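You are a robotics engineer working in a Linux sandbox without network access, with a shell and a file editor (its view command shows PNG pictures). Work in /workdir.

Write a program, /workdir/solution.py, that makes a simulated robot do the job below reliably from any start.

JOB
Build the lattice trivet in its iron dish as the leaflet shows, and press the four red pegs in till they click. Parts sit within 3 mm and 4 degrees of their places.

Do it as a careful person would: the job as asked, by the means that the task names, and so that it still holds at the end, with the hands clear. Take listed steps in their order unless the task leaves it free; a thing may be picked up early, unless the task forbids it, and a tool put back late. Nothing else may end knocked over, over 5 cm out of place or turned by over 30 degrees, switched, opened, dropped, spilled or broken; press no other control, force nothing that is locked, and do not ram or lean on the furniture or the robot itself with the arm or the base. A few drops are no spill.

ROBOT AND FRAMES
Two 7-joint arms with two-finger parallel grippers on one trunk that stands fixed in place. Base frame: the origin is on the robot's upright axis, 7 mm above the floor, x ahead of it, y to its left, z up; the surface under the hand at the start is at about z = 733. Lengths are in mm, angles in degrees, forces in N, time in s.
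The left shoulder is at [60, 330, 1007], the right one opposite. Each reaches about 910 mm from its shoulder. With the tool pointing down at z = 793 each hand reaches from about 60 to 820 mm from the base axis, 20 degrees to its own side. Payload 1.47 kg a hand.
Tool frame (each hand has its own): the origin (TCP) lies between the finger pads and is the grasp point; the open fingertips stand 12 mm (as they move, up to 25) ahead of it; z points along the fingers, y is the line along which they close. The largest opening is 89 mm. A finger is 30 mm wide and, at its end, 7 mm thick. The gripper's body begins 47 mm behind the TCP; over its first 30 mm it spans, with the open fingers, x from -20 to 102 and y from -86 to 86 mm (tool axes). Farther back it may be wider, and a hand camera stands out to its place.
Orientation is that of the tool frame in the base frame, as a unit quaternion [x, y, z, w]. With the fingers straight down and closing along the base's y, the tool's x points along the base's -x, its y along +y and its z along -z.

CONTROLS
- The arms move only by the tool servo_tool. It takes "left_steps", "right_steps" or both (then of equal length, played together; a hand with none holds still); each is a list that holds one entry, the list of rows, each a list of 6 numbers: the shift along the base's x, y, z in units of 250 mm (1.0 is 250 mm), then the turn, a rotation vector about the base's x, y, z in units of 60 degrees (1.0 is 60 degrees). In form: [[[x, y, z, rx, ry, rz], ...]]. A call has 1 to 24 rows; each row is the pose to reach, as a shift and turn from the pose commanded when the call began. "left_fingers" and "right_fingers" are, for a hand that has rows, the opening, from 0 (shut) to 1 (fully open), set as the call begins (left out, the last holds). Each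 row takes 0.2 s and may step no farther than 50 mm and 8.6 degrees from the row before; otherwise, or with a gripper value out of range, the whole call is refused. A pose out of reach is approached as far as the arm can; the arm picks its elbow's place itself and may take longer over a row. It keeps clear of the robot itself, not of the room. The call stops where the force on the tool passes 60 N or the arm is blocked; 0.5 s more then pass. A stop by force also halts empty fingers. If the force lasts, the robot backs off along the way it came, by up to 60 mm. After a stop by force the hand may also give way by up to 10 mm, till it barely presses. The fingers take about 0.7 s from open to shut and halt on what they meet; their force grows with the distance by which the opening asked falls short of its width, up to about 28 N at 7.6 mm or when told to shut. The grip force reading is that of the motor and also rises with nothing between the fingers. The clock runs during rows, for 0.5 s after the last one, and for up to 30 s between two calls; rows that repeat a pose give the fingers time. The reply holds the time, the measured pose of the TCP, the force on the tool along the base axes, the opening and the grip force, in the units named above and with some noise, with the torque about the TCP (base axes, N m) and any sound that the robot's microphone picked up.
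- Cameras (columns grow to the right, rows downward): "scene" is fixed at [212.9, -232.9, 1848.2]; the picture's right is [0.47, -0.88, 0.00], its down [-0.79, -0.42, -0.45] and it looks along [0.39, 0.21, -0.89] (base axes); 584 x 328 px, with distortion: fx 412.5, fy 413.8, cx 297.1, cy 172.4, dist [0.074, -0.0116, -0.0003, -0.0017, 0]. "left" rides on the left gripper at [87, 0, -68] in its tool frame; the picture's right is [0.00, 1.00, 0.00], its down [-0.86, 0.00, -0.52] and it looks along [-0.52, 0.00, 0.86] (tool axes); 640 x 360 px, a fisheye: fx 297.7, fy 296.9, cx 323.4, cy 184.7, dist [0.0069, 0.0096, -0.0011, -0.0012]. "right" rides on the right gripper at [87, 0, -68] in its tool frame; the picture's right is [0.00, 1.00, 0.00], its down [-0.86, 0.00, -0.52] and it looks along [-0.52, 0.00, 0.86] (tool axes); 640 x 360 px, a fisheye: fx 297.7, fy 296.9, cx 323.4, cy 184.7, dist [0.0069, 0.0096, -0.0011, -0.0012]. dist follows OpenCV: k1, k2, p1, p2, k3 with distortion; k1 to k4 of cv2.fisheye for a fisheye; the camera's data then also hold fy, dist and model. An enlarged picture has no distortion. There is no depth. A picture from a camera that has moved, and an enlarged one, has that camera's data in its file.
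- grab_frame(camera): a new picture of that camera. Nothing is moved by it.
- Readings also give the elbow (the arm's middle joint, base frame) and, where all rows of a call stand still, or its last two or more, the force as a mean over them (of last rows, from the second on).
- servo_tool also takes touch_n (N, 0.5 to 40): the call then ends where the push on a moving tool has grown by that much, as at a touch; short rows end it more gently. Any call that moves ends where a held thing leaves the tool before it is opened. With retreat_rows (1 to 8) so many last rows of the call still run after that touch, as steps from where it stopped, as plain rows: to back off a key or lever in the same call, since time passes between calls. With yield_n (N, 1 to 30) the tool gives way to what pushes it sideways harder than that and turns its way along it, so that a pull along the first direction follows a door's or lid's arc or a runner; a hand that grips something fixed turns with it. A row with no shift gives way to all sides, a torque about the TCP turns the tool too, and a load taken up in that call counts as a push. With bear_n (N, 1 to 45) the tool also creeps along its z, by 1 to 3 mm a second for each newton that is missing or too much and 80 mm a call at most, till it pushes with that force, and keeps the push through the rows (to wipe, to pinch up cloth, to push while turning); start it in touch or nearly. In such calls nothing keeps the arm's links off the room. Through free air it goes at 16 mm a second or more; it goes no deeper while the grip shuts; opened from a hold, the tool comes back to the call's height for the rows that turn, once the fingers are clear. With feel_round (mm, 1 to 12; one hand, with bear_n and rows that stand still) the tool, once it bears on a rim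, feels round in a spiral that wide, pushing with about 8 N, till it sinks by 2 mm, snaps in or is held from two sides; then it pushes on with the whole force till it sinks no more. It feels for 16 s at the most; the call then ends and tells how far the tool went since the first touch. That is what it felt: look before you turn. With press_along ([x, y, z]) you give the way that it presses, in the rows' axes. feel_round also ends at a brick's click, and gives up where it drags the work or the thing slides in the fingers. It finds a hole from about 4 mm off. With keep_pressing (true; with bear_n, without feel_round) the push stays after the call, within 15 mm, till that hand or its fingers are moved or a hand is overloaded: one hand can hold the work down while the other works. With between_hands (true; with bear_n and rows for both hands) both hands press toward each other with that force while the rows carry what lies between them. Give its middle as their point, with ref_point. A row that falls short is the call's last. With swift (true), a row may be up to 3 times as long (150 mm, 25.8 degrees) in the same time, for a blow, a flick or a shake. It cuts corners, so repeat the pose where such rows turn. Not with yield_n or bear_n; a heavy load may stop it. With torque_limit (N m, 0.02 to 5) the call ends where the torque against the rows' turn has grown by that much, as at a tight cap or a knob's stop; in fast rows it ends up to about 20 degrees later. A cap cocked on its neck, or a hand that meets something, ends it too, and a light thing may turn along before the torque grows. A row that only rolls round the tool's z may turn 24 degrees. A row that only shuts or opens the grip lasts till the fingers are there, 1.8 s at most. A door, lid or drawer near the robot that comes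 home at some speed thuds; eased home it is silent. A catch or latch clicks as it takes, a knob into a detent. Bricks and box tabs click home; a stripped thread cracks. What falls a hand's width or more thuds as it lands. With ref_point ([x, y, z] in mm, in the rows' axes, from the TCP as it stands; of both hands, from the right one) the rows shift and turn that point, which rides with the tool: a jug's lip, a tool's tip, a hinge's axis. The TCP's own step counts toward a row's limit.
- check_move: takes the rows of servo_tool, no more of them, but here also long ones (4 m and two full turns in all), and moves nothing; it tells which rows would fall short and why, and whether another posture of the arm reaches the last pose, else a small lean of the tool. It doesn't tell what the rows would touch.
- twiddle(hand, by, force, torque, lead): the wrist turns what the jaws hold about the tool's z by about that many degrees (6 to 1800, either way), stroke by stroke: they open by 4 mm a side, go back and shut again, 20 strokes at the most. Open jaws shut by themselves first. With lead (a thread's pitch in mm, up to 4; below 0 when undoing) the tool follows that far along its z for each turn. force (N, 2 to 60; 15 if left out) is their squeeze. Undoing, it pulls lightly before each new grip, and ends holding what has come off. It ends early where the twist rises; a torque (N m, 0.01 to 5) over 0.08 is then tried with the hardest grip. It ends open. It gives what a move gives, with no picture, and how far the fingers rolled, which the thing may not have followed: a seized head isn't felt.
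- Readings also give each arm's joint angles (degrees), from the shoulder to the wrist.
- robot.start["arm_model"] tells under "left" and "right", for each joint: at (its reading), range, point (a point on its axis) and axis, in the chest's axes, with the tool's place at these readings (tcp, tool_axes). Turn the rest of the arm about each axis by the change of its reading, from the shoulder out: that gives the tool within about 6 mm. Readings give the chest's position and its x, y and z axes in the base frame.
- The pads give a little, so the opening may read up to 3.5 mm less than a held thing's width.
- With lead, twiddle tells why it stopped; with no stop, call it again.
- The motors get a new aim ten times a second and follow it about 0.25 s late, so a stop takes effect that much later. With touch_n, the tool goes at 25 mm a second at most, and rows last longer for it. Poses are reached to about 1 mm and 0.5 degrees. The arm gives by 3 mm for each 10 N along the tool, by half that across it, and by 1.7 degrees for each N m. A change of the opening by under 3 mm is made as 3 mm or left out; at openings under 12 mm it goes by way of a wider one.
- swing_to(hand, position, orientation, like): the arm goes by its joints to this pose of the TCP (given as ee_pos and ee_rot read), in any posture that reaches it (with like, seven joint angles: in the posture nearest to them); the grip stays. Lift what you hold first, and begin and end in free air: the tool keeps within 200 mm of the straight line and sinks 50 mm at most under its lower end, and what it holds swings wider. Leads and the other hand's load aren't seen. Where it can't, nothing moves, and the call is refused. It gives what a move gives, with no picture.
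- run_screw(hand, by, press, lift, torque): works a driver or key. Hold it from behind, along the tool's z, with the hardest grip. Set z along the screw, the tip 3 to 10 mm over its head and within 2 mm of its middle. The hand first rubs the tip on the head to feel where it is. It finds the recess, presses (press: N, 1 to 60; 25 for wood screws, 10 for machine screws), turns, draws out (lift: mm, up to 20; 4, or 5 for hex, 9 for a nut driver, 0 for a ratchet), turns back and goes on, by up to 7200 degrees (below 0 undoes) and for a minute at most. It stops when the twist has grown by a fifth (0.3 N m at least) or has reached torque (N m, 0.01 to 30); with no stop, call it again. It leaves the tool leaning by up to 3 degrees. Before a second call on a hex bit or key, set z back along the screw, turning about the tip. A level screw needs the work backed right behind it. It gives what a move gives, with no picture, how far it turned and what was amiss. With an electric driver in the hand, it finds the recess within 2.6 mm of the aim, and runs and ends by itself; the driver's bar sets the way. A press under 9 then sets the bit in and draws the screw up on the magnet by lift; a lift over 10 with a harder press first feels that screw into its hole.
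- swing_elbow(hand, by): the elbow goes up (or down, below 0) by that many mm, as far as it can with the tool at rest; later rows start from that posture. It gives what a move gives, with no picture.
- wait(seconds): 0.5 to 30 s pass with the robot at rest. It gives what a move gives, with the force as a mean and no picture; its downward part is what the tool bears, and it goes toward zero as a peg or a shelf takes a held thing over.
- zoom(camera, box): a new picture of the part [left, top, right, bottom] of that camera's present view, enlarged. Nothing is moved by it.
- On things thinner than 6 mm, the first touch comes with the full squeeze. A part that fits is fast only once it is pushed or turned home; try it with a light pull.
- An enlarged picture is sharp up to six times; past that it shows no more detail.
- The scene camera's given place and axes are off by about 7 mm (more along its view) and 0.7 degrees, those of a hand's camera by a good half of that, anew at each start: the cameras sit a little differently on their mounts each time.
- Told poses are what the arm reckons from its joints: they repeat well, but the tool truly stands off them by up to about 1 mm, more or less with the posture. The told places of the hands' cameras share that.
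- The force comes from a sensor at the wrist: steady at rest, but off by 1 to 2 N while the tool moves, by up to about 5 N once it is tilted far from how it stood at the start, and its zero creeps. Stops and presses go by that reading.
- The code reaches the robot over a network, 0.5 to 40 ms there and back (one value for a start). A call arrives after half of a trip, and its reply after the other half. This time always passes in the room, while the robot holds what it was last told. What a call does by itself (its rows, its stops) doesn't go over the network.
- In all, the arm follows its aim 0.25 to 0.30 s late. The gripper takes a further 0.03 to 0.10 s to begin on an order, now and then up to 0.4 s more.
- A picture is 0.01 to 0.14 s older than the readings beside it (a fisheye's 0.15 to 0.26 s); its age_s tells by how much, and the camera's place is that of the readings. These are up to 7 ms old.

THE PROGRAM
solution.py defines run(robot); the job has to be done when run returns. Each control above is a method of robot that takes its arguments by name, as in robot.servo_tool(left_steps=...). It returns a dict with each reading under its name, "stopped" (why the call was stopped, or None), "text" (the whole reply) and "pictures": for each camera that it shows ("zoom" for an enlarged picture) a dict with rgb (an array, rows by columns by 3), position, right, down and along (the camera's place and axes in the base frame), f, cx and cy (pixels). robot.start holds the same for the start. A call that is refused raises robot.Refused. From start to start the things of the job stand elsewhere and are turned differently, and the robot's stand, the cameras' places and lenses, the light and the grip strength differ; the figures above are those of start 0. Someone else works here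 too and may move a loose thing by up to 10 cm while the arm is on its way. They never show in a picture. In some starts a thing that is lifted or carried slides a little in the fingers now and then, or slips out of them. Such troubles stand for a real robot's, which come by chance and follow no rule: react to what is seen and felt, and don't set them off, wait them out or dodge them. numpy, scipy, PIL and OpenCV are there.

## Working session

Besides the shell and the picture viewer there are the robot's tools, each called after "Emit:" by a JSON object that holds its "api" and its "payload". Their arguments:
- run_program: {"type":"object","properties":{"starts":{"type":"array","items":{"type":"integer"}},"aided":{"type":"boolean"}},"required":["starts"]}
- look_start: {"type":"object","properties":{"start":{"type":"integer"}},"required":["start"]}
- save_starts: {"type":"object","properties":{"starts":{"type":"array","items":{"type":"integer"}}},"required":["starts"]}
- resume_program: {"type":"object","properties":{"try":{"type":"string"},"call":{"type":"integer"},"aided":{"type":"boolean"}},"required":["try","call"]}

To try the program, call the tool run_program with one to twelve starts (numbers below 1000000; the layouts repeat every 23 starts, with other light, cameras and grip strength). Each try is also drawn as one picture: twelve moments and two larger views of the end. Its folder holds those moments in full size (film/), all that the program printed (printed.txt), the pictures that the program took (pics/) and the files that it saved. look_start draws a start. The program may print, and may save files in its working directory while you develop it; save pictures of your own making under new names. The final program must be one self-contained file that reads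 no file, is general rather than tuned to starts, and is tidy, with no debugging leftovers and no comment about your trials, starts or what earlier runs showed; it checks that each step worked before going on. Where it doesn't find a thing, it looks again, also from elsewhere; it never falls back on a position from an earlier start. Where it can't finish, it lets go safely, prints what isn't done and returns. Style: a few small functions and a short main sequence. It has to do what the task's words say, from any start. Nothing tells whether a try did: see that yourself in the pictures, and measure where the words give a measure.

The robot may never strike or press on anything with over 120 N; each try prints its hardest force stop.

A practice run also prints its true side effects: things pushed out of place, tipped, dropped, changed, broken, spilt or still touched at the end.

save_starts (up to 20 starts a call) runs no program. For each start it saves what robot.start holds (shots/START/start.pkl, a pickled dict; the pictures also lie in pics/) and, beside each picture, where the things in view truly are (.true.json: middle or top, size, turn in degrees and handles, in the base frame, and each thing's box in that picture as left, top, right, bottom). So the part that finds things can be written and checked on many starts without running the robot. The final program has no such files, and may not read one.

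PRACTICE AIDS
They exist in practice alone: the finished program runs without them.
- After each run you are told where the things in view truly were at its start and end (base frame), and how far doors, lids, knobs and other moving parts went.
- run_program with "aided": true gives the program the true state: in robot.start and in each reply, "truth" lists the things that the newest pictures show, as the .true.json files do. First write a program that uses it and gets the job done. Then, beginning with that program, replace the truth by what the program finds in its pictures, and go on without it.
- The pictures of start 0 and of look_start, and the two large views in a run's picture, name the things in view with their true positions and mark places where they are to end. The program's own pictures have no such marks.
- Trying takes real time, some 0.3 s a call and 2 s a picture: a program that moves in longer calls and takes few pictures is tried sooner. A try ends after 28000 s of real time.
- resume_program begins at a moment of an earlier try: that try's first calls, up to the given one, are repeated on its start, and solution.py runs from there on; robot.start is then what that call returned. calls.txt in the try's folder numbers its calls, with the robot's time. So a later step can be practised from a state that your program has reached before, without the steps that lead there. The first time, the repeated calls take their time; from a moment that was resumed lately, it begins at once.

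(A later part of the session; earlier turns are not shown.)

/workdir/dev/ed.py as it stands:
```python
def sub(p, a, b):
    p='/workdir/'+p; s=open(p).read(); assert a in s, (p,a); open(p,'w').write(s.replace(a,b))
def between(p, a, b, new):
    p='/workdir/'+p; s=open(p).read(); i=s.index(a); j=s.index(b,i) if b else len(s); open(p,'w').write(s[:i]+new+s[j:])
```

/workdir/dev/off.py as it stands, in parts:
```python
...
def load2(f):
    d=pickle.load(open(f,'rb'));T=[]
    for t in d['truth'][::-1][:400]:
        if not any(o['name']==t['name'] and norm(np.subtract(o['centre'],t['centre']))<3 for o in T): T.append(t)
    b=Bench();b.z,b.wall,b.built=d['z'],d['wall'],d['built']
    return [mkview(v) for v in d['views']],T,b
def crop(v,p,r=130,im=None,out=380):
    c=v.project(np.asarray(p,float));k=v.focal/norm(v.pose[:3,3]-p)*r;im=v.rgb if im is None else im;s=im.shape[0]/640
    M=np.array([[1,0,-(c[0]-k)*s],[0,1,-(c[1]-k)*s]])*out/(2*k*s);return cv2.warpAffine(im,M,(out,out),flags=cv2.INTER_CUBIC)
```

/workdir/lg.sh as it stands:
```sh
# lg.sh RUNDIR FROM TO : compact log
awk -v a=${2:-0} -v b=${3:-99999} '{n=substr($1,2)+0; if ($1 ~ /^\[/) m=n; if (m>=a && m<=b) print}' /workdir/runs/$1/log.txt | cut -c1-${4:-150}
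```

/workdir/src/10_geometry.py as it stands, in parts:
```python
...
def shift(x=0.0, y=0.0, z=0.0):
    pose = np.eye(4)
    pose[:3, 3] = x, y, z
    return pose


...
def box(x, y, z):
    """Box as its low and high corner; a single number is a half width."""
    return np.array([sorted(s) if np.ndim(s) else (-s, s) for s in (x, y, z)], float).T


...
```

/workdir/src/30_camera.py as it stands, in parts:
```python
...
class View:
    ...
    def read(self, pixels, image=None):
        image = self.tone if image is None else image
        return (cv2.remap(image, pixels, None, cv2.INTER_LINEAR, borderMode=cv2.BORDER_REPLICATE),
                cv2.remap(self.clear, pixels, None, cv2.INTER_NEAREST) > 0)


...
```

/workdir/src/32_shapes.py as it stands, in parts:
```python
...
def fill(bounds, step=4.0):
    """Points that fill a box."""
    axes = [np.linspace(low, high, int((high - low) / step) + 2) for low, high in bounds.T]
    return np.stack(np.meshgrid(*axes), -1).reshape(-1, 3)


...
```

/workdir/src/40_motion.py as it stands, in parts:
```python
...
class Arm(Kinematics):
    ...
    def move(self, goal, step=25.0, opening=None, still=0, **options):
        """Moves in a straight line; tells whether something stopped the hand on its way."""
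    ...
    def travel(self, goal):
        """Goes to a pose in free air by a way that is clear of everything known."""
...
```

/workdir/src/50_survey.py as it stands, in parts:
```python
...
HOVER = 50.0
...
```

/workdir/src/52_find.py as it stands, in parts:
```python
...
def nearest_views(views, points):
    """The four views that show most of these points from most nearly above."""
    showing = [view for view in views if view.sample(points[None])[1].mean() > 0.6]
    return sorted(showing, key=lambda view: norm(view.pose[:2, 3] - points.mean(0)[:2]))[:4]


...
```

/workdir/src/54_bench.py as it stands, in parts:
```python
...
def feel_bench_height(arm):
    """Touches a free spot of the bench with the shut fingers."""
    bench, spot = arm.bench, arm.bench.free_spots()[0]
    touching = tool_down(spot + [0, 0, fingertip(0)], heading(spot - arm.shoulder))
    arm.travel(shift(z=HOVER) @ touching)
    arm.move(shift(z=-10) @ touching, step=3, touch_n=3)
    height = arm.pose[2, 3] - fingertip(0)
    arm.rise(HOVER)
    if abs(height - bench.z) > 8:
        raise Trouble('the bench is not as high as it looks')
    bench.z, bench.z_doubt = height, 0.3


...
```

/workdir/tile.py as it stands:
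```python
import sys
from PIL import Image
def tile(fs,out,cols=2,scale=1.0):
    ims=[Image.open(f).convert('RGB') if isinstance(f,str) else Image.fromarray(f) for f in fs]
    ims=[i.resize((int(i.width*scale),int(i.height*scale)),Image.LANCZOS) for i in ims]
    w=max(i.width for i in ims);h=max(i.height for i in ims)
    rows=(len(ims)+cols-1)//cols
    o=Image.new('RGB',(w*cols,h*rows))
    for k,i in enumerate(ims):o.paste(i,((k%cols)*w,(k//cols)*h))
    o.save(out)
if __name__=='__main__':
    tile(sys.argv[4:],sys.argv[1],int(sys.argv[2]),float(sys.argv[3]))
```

```bash
cd /workdir && bash lg.sh 023_start31 64 73 170; grep -A3 "stock" runs/023_start31/log.txt | tail -9 | cut -c1-150;  grep -h "stock" runs/01[79]_*/log.txt | awk '$1<"[75" && length($1)<4 {printf "%s ", $5}'; ls runs/023_start31/pics | head -3
```

```text
[64 t86]     swing l  [ 560.8  420.5 1057.9] F [-1.  -0.6  0.8] w 0.0 [ -8  -6 -10 114  23  59 -66] 
[67 t89]     swing l  [ 710.9  385.  1057.1] F [-0.5 -0.3  0.9] w 0.0 [-2 16 -3 91  1 48 -1] 
[69 t90] stock z 722.11 wall -458.0 4.0 built [] 16s
[70 t122]     swing l  [420.6  50.1 796.9] F [ 0.  -0.1 -0.2] w 0.0 [ 38  14   0 131   0  35   0] 
[71 t126]     servo l {'touch_n': 3} [421.1  49.9 755.7] F [-0.2  0.   0. ] w 0.0  the force on the tool change
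[72 t128]     servo l  [420.8  50.  805.6] F [-0.2 -0.3 -0.3] w 0.0  
[72 t128] TROUBLE the bench is not as high as it looks
Setback: the bench is not as high as it looks.
[72 t128] >> free_hands []
[279 t463] stock z 721.97 wall -458.0 4.0 built [] 17s
[280 t494]     swing l  [417.9  49.3 795.5] F [-0.1 -0.1  0.3] w 0.0 [ 38  14   0 132   0  35   0] 
[281 t498]     servo l {'touch_n': 3} [420.2  49.5 755.9] F [ 0.1 -0.2  0.3] w 0.0  the force on the tool change
[282 t500]     servo l  [419.9  49.6 805.9] F [ 0.  -0.1  0.1] w 0.0  
--
[349 t586] stock z 721.84 wall -458.0 4.0 built [] 15s
[350 t618]     swing l  [420.5  50.2 795.8] F [-0.1 -0.3  0.5] w 0.0 [ 38  14   0 131   0  35   0] 
[351 t622]     servo l {'touch_n': 3} [420.9  50.3 755.8] F [ 0.  -0.2  0.3] w 0.0  the force on the tool change
[352 t625]     servo l  [419.9  49.4 805.4] F [-0.1  0.1  0.3] w 0.0  
730.74 732.77 748.79 747.12 744.96 743.51 741.29 736.06 744.91 748.36 735.06 731.24 743.74 745.97 746.74 744.62 747.76 747.5 736.1 736.49 730.34 731.98 742.99 741.51 000_left.json
000_left.png
000_right.json
```

```bash
cd /workdir && python - <<'E'
exec(open('dev/ed.py').read())
p='src/54_bench.py'
sub(p,'''    arm.travel(shift(z=HOVER) @ touching)
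    arm.move(shift(z=-10) @ touching''','''    arm.travel(shift(z=HOVER + 20) @ touching)
    arm.move(shift(z=-20) @ touching''')
sub(p,"bench.z) > 8","bench.z) > 18")
E
cat > /tmp/d.py <<'E'
exec(open('/workdir/dev/off.py').read())
ims=[]
for s in (26,27,28,30):
  for k in (3,4):
    views,T,b=load2(f'runs/023_start{s}/survey{k}.pkl')
    p=np.array([t for t in T if 'dish' in t['name']][0]['centre'])
    if k==4:print(s,[(t['name'][:-5],t['centre'],t['yaw'],t.get('tilt'),t['foot_top_z']) for t in T if 'slat' in t['name'] and (t.get('tilt') or t['centre'][2]>b.z+19)])
    ims.append(crop(nearest_views(views,p+fill(box(120,120,1),20))[0],p,190,out=300))
tile(ims,'/tmp/t.jpg',4)
E
python /tmp/d.py
```

```text
26 [('short maple', [601.0, -136.0, 776.0], -149.0, 3, [762.0, 791.0]), ('short maple', [562.0, -104.0, 760.0], 59.0, 0, [750.0, 770.0])]
27 [('long walnut', [695.0, -164.0, 785.0], -163.0, 0, [775.0, 795.0]), ('short walnut', [685.0, -244.0, 772.0], -3.0, 176, [761.0, 783.0])]
28 [('short maple', [703.0, -69.0, 769.0], 91.0, 2, [755.0, 783.0]), ('short maple', [504.0, -12.0, 756.0], 87.0, 90, [748.0, 764.0])]
30 [('short walnut', [555.0, -239.0, 756.0], -11.0, 173, [737.0, 776.0]), ('long walnut', [698.0, -274.0, 745.0], 54.0, 90, [737.0, 753.0])]
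```

View /tmp/t.jpg

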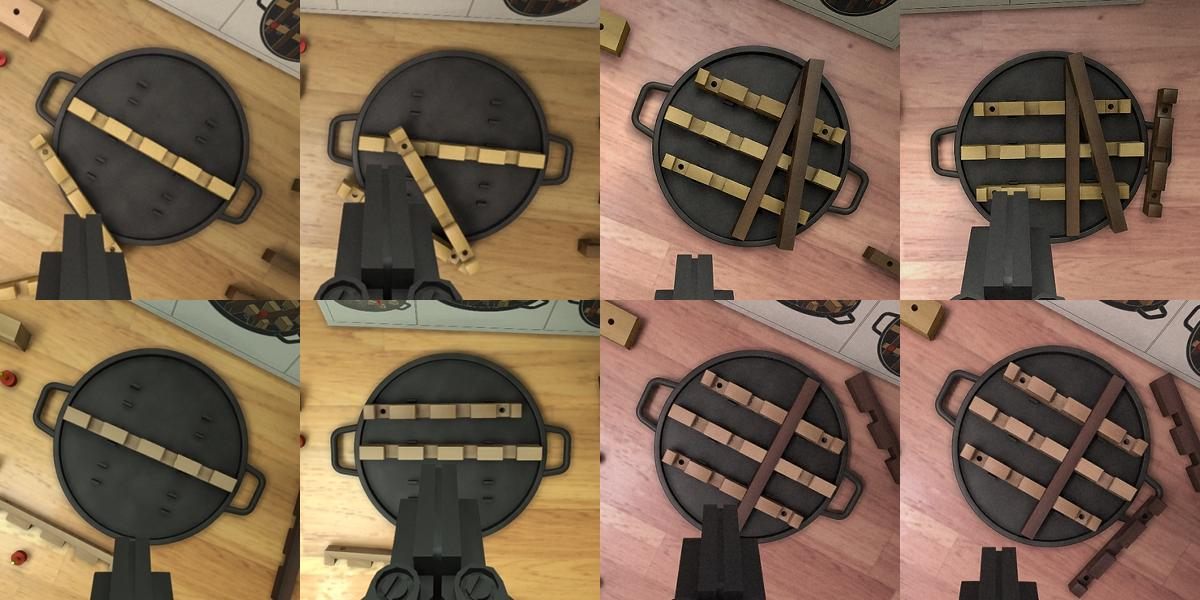

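```bash
cd /workdir && ls && wc -l src/*.py && cat build.sh && cat src/10_geometry.py src/20_arm.py src/30_camera.py
```

```text
build.sh
dev
lg.sh
pics
resume.sh
runs
shots
solution.py
src
start0
tile.py
truth.py
   89 src/10_geometry.py
   87 src/20_arm.py
   58 src/30_camera.py
  143 src/32_shapes.py
   84 src/34_fit.py
  157 src/40_motion.py
  107 src/50_survey.py
  154 src/52_find.py
   81 src/54_bench.py
  195 src/60_plan.py
  211 src/70_handle.py
   48 src/90_main.py
 1414 total
cd /workdir; if [ "$1" = final ]; then cat src/*.py > solution.py; else cat src/*.py dev/debug.py $@ > solution.py; fi; python -c "import solution"
"""Builds the lattice trivet: three maple slats, four walnut slats, four pegs.

Lengths are in mm, angles in degrees, and a pose is a 4 x 4 matrix.
"""
import itertools
import re
from contextlib import suppress
from dataclasses import dataclass

import cv2
import numpy as np
from scipy import fft, ndimage
from scipy.optimize import least_squares
from scipy.spatial import cKDTree
from scipy.spatial.transform import Rotation


class Trouble(Exception):
    """A step that did not work out."""


# ---------------------------------------------------------------- geometry

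def rot(axis, degrees):
    """Pose, or array of poses, turned about one coordinate axis."""
    angle = np.radians(degrees)
    i, j = {'x': (1, 2), 'y': (2, 0), 'z': (0, 1)}[axis]
    pose = np.tile(np.eye(4), np.shape(angle) + (1, 1))
    pose[..., i, i] = pose[..., j, j] = np.cos(angle)
    pose[..., j, i], pose[..., i, j] = np.sin(angle), -np.sin(angle)
    return pose


def shift(x=0.0, y=0.0, z=0.0):
    pose = np.eye(4)
    pose[:3, 3] = x, y, z
    return pose


def from_twist(twist):
    """Pose from a shift and a rotation vector."""
    pose = shift(*twist[:3])
    pose[:3, :3] = cv2.Rodrigues(np.radians(twist[3:6]))[0]
    return pose


def twist_to(goal, start):
    """Shift and rotation vector, in base axes, that lead from start to goal."""
    turn = Rotation.from_matrix(goal[:3, :3] @ start[:3, :3].T)
    return np.r_[goal[:3, 3] - start[:3, 3], turn.as_rotvec(degrees=True)]


def inv(pose):
    return np.linalg.inv(pose)


def apply(pose, points):
    return np.asarray(points) @ pose[:3, :3].T + pose[:3, 3]


def norm(vectors):
    return np.linalg.norm(vectors, axis=-1)


def heading(vector):
    return np.degrees(np.arctan2(vector[..., 1], vector[..., 0]))


def box(x, y, z):
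    """Box as its low and high corner; a single number is a half width."""
    return np.array([sorted(s) if np.ndim(s) else (-s, s) for s in (x, y, z)], float).T


def corners(bounds):
    return np.array(list(itertools.product(*bounds.T)))


def box_distance(bounds, points):
    """Distance of points from a box, negative inside it."""
    out = np.maximum(bounds[0] - points, points - bounds[1])
    return norm(np.maximum(out, 0)) + np.minimum(out.max(-1), 0)


def grid(x_range, y_range, step, z=0.0):
    """Points of a level grid; rows run along x and columns along y."""
    x, y = np.meshgrid(np.arange(*x_range, step), np.arange(*y_range, step), indexing='ij')
    return np.stack([x, y, np.full(x.shape, z)], -1).astype(np.float32)


# ---------------------------------------------------------------- the robot's shape

FULL_OPENING = 89.0
FINGERS_DOWN = rot('x', 180)
UPPER_ARM = np.array([52.5, 0, 293.0])
FOREARM = np.array([-77.5, 0, 342.5])
WRIST = np.array([-76.0, 0, 246.8])
JOINT_RANGE = np.array([[-105, -65, -85, 30, -140, -30, -160], [105, 108, 85, 165, 140, 108, 160]])
# Balls (x, y, z, radius) that wrap the links after joints 3, 4, 5 and 6 of the right arm, and the hand.
LINK_BALLS = [np.array(balls, float) for balls in (
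    [[0, 0, 170, 55], [52, 0, 293, 60], [52, -65, 293, 66]],
    [[-65, -55, 75, 62], [-77, 0, 165, 52]],
    [[0, -45, -90, 48], [0, -50, 0, 52], [0, 0, 0, 52]],
    [[-76, 0, 10, 50], [-76, 0, 75, 55]],
    [[0, 0, 5, 24], [0, 25, -60, 40], [0, -25, -60, 40], [0, 0, -110, 62], [96, 0, -87, 25], [58, 0, -112, 15]])]


def fingertip(opening):
    """How far the fingertips stand ahead of the TCP."""
    return np.sqrt(54.7 ** 2 - (opening / 2 - 8.7) ** 2) - 29.7


def hand_boxes(opening, closed_to=None):
    """Boxes in the tool frame that wrap the hand while it closes from one opening to another."""
    closed_to = opening if closed_to is None else closed_to
    inner, outer, tip = closed_to / 2, opening / 2, fingertip(closed_to)
    boxes = [box((38, 117), 16, (-125, -69)), box((-60, 38), 56, (-200, -88)), box(24, 56, (-90, -47))]
    for side in (-1, 1):
        boxes += [box(16, (side * inner, side * (outer + 7)), (tip - 45, tip)),
                  box(9, (side * inner, side * (outer + 14)), (tip - 45, tip - 11)),
                  box(16, (side * inner, side * (outer + 22)), (-50, tip - 43)),
                  box(8, (side * inner, side * (0.72 * outer + 54)), (-75, tip - 57))]
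    return boxes


def tool_down(position, camera_heading, lean=0.0):
    """Tool pose with the fingers down, leaning toward the side that the camera is on."""
    return shift(*position) @ rot('z', camera_heading) @ rot('y', -lean) @ FINGERS_DOWN


class Kinematics:
    """Joint geometry of one arm; the left arm mirrors the right."""

    def __init__(self, shoulder, mirrored):
        self.shoulder = shoulder
        self.signs = np.array([-1, 1, -1, 1, -1, 1, -1] if mirrored else [1] * 7)
        self.link_balls = [balls * [1, self.signs[0], 1, 1] for balls in LINK_BALLS]

    def frames(self, joints):
        q = (np.atleast_2d(joints) * self.signs).T
        third = shift(*self.shoulder) @ rot('z', q[0]) @ rot('y', q[1]) @ rot('z', q[2])
        fourth = third @ shift(*UPPER_ARM) @ rot('y', q[3])
        fifth = fourth @ shift(*FOREARM) @ rot('z', q[4])
        sixth = fifth @ rot('y', q[5])
        return third, fourth, fifth, sixth, sixth @ shift(*WRIST) @ rot('z', q[6] + 180)

    def balls(self, joints, hand=True, held=None):
        """Centres (posture, ball, xyz) and radii of the balls that wrap the arm and what it holds."""
        load = [np.c_[apply(held.pose, held.shape.balls[:, :3]), held.shape.balls[:, 3]]] if held else []
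        groups = self.link_balls[:4] + ([np.vstack([self.link_balls[4], *load])] if hand else [])
        centres = [balls[:, :3] @ frame[:, :3, :3].transpose(0, 2, 1) + frame[:, None, :3, 3]
                   for balls, frame in zip(groups, self.frames(joints))]
        return np.concatenate(centres, 1), np.vstack(groups)[:, 3]

    def postures(self, pose):
        """Joint angles that put the tool at a pose, for all settings of the last joint."""
        q7 = np.repeat(np.arange(-160, 161, 1.5), 2)
        branch = np.resize([1, -1], len(q7))
        sixth = (pose @ rot('z', 180 - q7))[:, :3, :3]
        wrist = pose[:3, 3] - self.shoulder - sixth @ WRIST
        upper, fore = norm(UPPER_ARM), norm(FOREARM)
        bend = (norm(wrist) ** 2 - upper ** 2 - fore ** 2) / (2 * upper * fore)
        q4 = np.degrees(np.arccos(UPPER_ARM @ FOREARM / upper / fore) + np.arccos(bend.clip(-1, 1)))
        in_fourth = rot('y', -q4)[:, :3, :3] @ UPPER_ARM + FOREARM
        in_sixth = np.einsum('nji,nj->ni', sixth, wrist)
        rise = in_fourth[:, 2] / norm(in_sixth[:, ::2])
        q6 = branch * np.degrees(np.arccos(rise.clip(-1, 1))) - heading(in_sixth[:, [2, 0]])
        q5 = heading(in_fourth) - heading(np.einsum('nij,nj->ni', rot('y', q6)[:, :3, :3], in_sixth))
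        third = sixth @ (rot('y', -q6) @ rot('z', -q5) @ rot('y', -q4))[:, :3, :3]
        q2 = np.degrees(np.arccos(third[:, 2, 2].clip(-1, 1)))
        q = np.c_[heading(third[:, :, 2]), q2, heading(third[:, 2] * [-1, 1, 1]), q4, q5, q6, q7]
        q = q[(abs(bend) < 1) & (abs(rise) < 1)]
        q = np.r_[q, q * [1, -1, 1, 1, 1, 1, 1] + [180, 0, 180, 0, 0, 0, 0]]
        q = (q * self.signs + 180) % 360 - 180
        return q[((q >= JOINT_RANGE[0]) & (q <= JOINT_RANGE[1])).all(1)]


# ---------------------------------------------------------------- pictures

class View:
    """An enlarged (pinhole) picture of a hand camera."""

    def __init__(self, picture, hand, mount, mount_error, opening):
        self.hand, self.rgb, self.opening = hand, picture['rgb'], opening
        self.focal, self.centre = picture['f'], np.array([picture['cx'], picture['cy']])
        self.told = camera_pose(picture)
        self.tool = self.told @ inv(mount)
        self.pose = self.told @ mount_error
        self.tone = np.log(self.rgb.astype(np.float32) + 12)
        self.mask_hand(7 if np.allclose(mount_error, np.eye(4)) else 1)

    def project(self, points):
        local = apply(inv(self.pose), points)
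        return (local[..., :2] / np.maximum(local[..., 2:], 1) * self.focal + self.centre).astype(np.float32)

    def at_height(self, pixels, z):
        """Points at height z that these pixels show."""
        rays = np.c_[(pixels - self.centre) / self.focal, np.ones(len(pixels))] @ self.pose[:3, :3].T
        return self.pose[:3, 3] + rays * (z - self.pose[2, 3]) / rays[:, 2:]

    def mask_hand(self, margin):
        """Marks the pixels that the hand itself does not cover."""
        self.clear = np.ones(self.rgb.shape[:2], np.uint8)
        for bounds in hand_boxes(self.opening)[2:]:
            outline = self.project(apply(self.tool, corners(bounds + [[-margin], [margin]])))
            cv2.fillConvexPoly(self.clear, cv2.convexHull(outline.clip(-2e4, 2e4).astype(np.int32)), 0)

    def sample(self, points, image=None):
        """Values of an image of this view at a 2-D array of points, and which of them are in sight."""
        return self.read(self.project(points), image)

    def read(self, pixels, image=None):
        image = self.tone if image is None else image
        return (cv2.remap(image, pixels, None, cv2.INTER_LINEAR, borderMode=cv2.BORDER_REPLICATE),
                cv2.remap(self.clear, pixels, None, cv2.INTER_NEAREST) > 0)


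def camera_pose(picture):
    pose = shift(*picture['position'])
    axes = np.array([picture['right'], picture['down'], picture['along']]).T
    pose[:3, :3] = Rotation.from_matrix(axes).as_matrix()
    return pose


def blur(image, sigma):
    return cv2.GaussianBlur(image, (0, 0), sigma)


def texture(tone):
    """Fine detail of a picture, with its contrast evened out."""
    grey = tone.mean(2)
    detail = blur(grey, 0.9) - blur(grey, 3.5)
    return detail / np.sqrt(blur(detail ** 2, 4) + 0.006 ** 2)
```

```bash
cd /workdir && cat src/32_shapes.py src/34_fit.py
```

```text
# ---------------------------------------------------------------- the parts of the kit

SLAT_WIDTH, SLAT_HEIGHT = 16.0, 20.0
MAPLE_ROWS = (-52.0, 0.0, 52.0)
WALNUT_ROWS = (-72.0, -24.0, 24.0, 72.0)
DISH_FLOOR, DISH_RIM = 7.0, 13.0
LATTICE_TOP = DISH_FLOOR + SLAT_HEIGHT
HEAD_RADIUS, HEAD_HEIGHT, STEM_RADIUS, STEM_LENGTH = 9.0, 11.0, 3.0, 18.5


def chain(points, longest=22.0):
    """Short edges (edge, end, xyz) along a polyline."""
    runs = [np.linspace(a, b, int(norm(np.subtract(b, a)) // longest) + 2) for a, b in zip(points[:-1], points[1:])]
    return np.concatenate([np.stack([run[:-1], run[1:]], 1) for run in runs])


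def circle(radius, z, count, x=0.0):
    """Edges tangent to a level circle."""
    half = 0.5 * np.pi * radius / count
    return np.array([apply(shift(x, 0, z) @ turn, [(radius, -half, 0), (radius, half, 0)])
                     for turn in rot('z', np.arange(count) * 360 / count)])


def prism(profile, half_width):
    """Edges of a closed (x, z) outline drawn out along y."""
    faces = [chain([(x, y, z) for x, z in profile + profile[:1]]) for y in (-half_width, half_width)]
    return np.concatenate(faces + [chain([(x, -half_width, z), (x, half_width, z)]) for x, z in profile])


def fill(bounds, step=4.0):
    """Points that fill a box."""
    axes = [np.linspace(low, high, int((high - low) / step) + 2) for low, high in bounds.T]
    return np.stack(np.meshgrid(*axes), -1).reshape(-1, 3)


class Shape:
    """A rigid thing: the edges that show in pictures, the boxes that make up its body, and the ways it can lie."""
    view_angle = 35

    def __init__(self, name, lines, boxes, rests=(np.eye(4),)):
        self.name, self.lines, self.boxes, self.rests = name, lines, boxes, rests
        self.points = np.vstack([fill(bounds) for bounds in boxes])

    def edges(self, eye):
        return self.lines

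    def distance(self, points):
        return np.min([box_distance(bounds, points) for bounds in self.boxes], 0)


class Slat(Shape):
    """Origin in the middle, x along it and z up as built: maple has its notches up, walnut down."""

    def __init__(self, name, length, holes=False):
        self.length, self.maple = length, 'maple' in name
        notches, up = (WALNUT_ROWS, 10) if self.maple else (MAPLE_ROWS, -10)
        end = length / 2
        cuts = [(x + dx, z) for x in notches for dx, z in ((-9.3, up), (-8.4, 0), (8.4, 0), (9.3, up))]
        lines = [prism([(end, up), (end, -up), (-end, -up), (-end, up)] + cuts, SLAT_WIDTH / 2)]
        lines += [circle(3.4, z, 4, x) for x in (notches[0], notches[-1]) for z in (0, -up) if holes]
        teeth = np.reshape([-end] + [x for x, z in cuts if z] + [end], (-1, 2))
        boxes = [box(end, SLAT_WIDTH / 2, (0, -up))] + [box(x, SLAT_WIDTH / 2, SLAT_HEIGHT / 2) for x in teeth]
        rests = [shift(z=(SLAT_WIDTH if roll % 180 else SLAT_HEIGHT) / 2) @ rot('x', roll) for roll in (0, 90, 180, 270)]
        super().__init__(name, np.concatenate(lines), boxes, rests)
        self.balls = np.array([(x, 0, 0, 16) for x in np.linspace(8 - end, end - 8, 7)])
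        self.top = SLAT_HEIGHT / 2


class Peg(Shape):
    """Origin under the head, z from the tip toward the head."""
    view_angle = 16

    def __init__(self):
        lines = [circle(HEAD_RADIUS, z, 14) for z in (0, HEAD_HEIGHT)] + [circle(1.8, -STEM_LENGTH, 5)]
        super().__init__('red peg', np.concatenate(lines), [box(8, 8, (0, HEAD_HEIGHT)), box(3, 3, (-STEM_LENGTH, 0))])
        self.rounds = ((HEAD_RADIUS, 0, HEAD_HEIGHT), (STEM_RADIUS, 2 - STEM_LENGTH, 0))
        self.balls = np.array([(0, 0, 0, 16.0)])
        self.top = HEAD_HEIGHT
        self.rests = [shift(z=HEAD_HEIGHT) @ rot('x', 180), shift(-HEAD_HEIGHT / 2, 0, HEAD_RADIUS) @ rot('y', 90),
                      shift(z=STEM_LENGTH)]

    def edges(self, eye):
        sides = [chain(apply(rot('z', heading(eye) + side), [(radius, 0, low), (radius, 0, high)]), 6)
                 for radius, low, high in self.rounds for side in (-90, 90)]
        return np.concatenate([self.lines] + sides)

    def distance(self, points):
        out, z = norm(points[..., :2]), points[..., 2]
        return np.min([np.max([out - radius, low - z, z - high], 0) for radius, low, high in self.rounds], 0)


class Dish(Shape):
    """Origin under the middle, x through the handles."""

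    def __init__(self):
        lines = [circle(120.1, DISH_RIM, 40), circle(113.2, DISH_RIM, 40), circle(112.9, DISH_FLOOR, 40)]
        for x, y, side in itertools.product((-48, 48), MAPLE_ROWS, (-1, 1)):
            lug = [(-6, 10), (6, 10), (6, 13), (-6, 13), (-6, 10)]
            lines.append(chain([(x + dx, y + side * dy, 12) for dx, dy in lug]))
        handle = [((122, 32.7), (139, 29.3)), ((122, 24.8), (136, 22)), ((141.5, 0), (141.5, 13)), ((150, 0), (150, 13))]
        for edge, mirror in itertools.product(handle, itertools.product((-1, 1), (-1, 1), (1,))):
            lines.append(chain([(x, y, 12) for x, y in edge], 7) * mirror)
        super().__init__('dish', np.concatenate(lines), [box(80, 80, (0, DISH_FLOOR))])
        rim = [circle(radius, DISH_RIM, 180)[:, 0] for radius in (113, 120)]
        handles = [fill(box((side * 120, side * 152), 33, (16, 17))) for side in (-1, 1)]
        self.points = np.vstack([self.lines.reshape(-1, 3)] + rim + handles)


LONG_MAPLE, SHORT_MAPLE = Slat('long maple slat', 221), Slat('short maple slat', 187, holes=True)
LONG_WALNUT, SHORT_WALNUT = Slat('long walnut slat', 212), Slat('short walnut slat', 154, holes=True)
PEG, DISH = Peg(), Dish()
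BLOCK = Shape('peg block', prism([(100, 11), (100, -11), (-100, -11), (-100, 11)], 18), [box(100, 18, 11)],
              [shift(z=11), shift(z=18) @ rot('x', 90)])

# The leaflet's steps in their order: each part and its place in the dish.
LEAFLET = (
    [(shape, shift(0, y, DISH_FLOOR + 10)) for shape, y in ((LONG_MAPLE, 0), (SHORT_MAPLE, 52), (SHORT_MAPLE, -52))]
    + [(shape, shift(x, 0, DISH_FLOOR + 10) @ rot('z', 90))
       for shape, x in ((LONG_WALNUT, -24), (LONG_WALNUT, 24), (SHORT_WALNUT, -72), (SHORT_WALNUT, 72))]
    + [(PEG, shift(x, y, LATTICE_TOP)) for y in (52, -52) for x in (-72, 72)])


@dataclass(eq=False)
class Thing:
    """A shape at a pose, and how well its edges were borne out by the pictures (0 to 1)."""
    shape: Shape
    pose: np.ndarray
    match: float = 0.0

    @property
    def position(self):
        return self.pose[:3, 3]

    def points(self):
        return apply(self.pose, self.shape.points)

    def distance(self, points):
        return self.shape.distance(apply(inv(self.pose), points))

    def cuts_into(self, others):
        return any((other.distance(self.points()) < -2).mean() > 0.03 for other in others)


# ---------------------------------------------------------------- fitting shapes to pictures

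def visible_edges(things, view, blockers):
    """The edges of the things, in the base frame, that nothing hides from the camera."""
    eye = view.pose[:3, 3]
    edges = np.concatenate([apply(t.pose, t.shape.edges(apply(inv(t.pose), eye))) for t in things])
    ends = view.project(edges)
    edges = edges[view.sample(edges)[1].all(1) & (norm(ends[:, 1] - ends[:, 0]) > 1.5)]
    middles = edges.mean(1)[:, None]
    rays = middles + (eye - middles) / norm(eye - middles)[..., None] * np.linspace(1, 10, 22)[:, None] ** 2
    hidden = [(thing.distance(rays) < -0.1).any(1) for thing in (*things, *blockers)]
    return edges[~np.any(hidden, 0)]


def edge_readings(edges, view, pivot, reach):
    """For each edge: how it shifts sideways as the thing moves, and the offsets (mm) and strengths of
    the steps in colour near it."""
    ends, middles = view.project(edges), edges.mean(1)
    across = (ends[:, 1] - ends[:, 0])[:, ::-1] * [1, -1]
    across /= norm(across)[:, None]
    pixel_size = norm(middles - view.pose[:3, 3]) / view.focal
    span = int(reach / np.median(pixel_size)) + 4
    along = np.linspace(ends[:, 0], ends[:, 1], 12, axis=1)[:, 1:-1]
    pixels = (along[:, :, None] + np.arange(-span, span + 1)[:, None] * across[:, None, None]).astype(np.float32)
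    tone, seen = view.read(pixels.reshape(-1, 2 * span + 1, 2))
    profile = tone.reshape(len(edges), 10, -1, 3).mean(1)
    steps = norm(ndimage.gaussian_filter1d(profile, 0.9, axis=1, order=1)) * 3
    low, mid, high = steps[:, :-2], steps[:, 1:-1], steps[:, 2:]
    peaks = mid * ((mid > low) & (mid >= high) & seen.reshape(len(edges), 10, -1).all(1)[:, 1:-1])
    places = np.arange(1 - span, span) + (0.5 * (high - low) / np.maximum(2 * mid - low - high, 1e-6)).clip(-1, 1)
    strongest = np.argsort(-peaks, 1)[:, :7]
    peaks, places = (np.take_along_axis(values, strongest, 1) for values in (peaks, places))
    nudged = [view.project(pivot + apply(from_twist(unit * 0.2), middles - pivot)) for unit in np.eye(6)]
    slopes = ((nudged - view.project(middles)) * across).sum(2).T * pixel_size[:, None] / 0.2
    return slopes, places * pixel_size[:, None], peaks ** 2 / (peaks ** 2 + 0.12 ** 2), np.hypot(0.3, 0.7 * pixel_size)


def agreement(readings, twists, slack):
    """For each trial twist and edge, how well the nearest step agrees and where that step lies."""
    slopes, places, strengths, blurs = readings
    misses = (places - (twists @ slopes.T)[..., None]) / np.hypot(blurs, slack)[:, None]
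    scores = strengths * np.exp(-0.5 * misses ** 2)
    return scores.max(2), places[np.arange(len(places)), scores.argmax(2)]


def best_twist(readings, doubt, spent, spread):
    """The small motion that lays the most edges on steps, having regard to the motion already spent."""
    slopes = readings[0]
    trials = np.random.default_rng(0).normal(size=(1200, 6)) * np.linspace(0, spread, 1200)[:, None] ** 0.5 * doubt
    trials = trials[np.argsort(-agreement(readings, trials, 1.2)[0].sum(1))[:24]]
    for slack in (1.2, 0.9, 0.6, 0.4, 0.2, 0, 0, 0):
        weights, places = agreement(readings, trials, slack)
        weighted = slopes.T * (weights / readings[3] ** 2)[:, None]
        pull = weighted @ places[..., None] - (spent / doubt ** 2)[:, None]
        trials = np.linalg.solve(weighted @ slopes + np.diag(doubt ** -2), pull)[..., 0]
    scores = agreement(readings, trials, 0)[0]
    best = np.argmax(scores.sum(1) - 0.25 * norm((trials + spent) / doubt) ** 2)
    return trials[best], scores[best]


def fit(things, views, doubt, axes=np.eye(4), blockers=()):
    """Moves things as one body until their edges lie on those in the views; returns the first of them.

    doubt holds the likely error along and about each of the given axes.
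    """
    doubt, spent = np.array(doubt, float), np.zeros(6)
    to_base = np.kron(np.eye(2), axes[:3, :3])
    lever = np.radians(norm(things[0].shape.points).max())
    for spread, reach in ((1.5, 2.5 * doubt[:3].max() + 1.5 * lever * doubt[3:].max()), (0.05, 3)):
        pivot = things[0].position
        in_sight = [(visible_edges(things, view, blockers), view) for view in views]
        in_sight = [(edges, view) for edges, view in in_sight if len(edges) > 4]
        if not in_sight:
            return Thing(things[0].shape, things[0].pose)
        slopes, *rest = map(np.concatenate, zip(*(edge_readings(*sight, pivot, reach) for sight in in_sight)))
        twist, scores = best_twist((slopes @ to_base, *rest), doubt, spent, spread)
        spent += twist
        motion = shift(*pivot) @ from_twist(to_base @ twist) @ shift(*-pivot)
        things = [Thing(t.shape, motion @ t.pose) for t in things]
    along = np.vstack([edges.mean(1) for edges, _ in in_sight]) @ things[0].pose[:3, 0]
    weakest = min(stretch.mean() for stretch in np.array_split(scores[along.argsort()], int(np.ptp(along) / 35) + 1))
    return Thing(things[0].shape, things[0].pose, (scores.mean() + weakest) / 2)
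```

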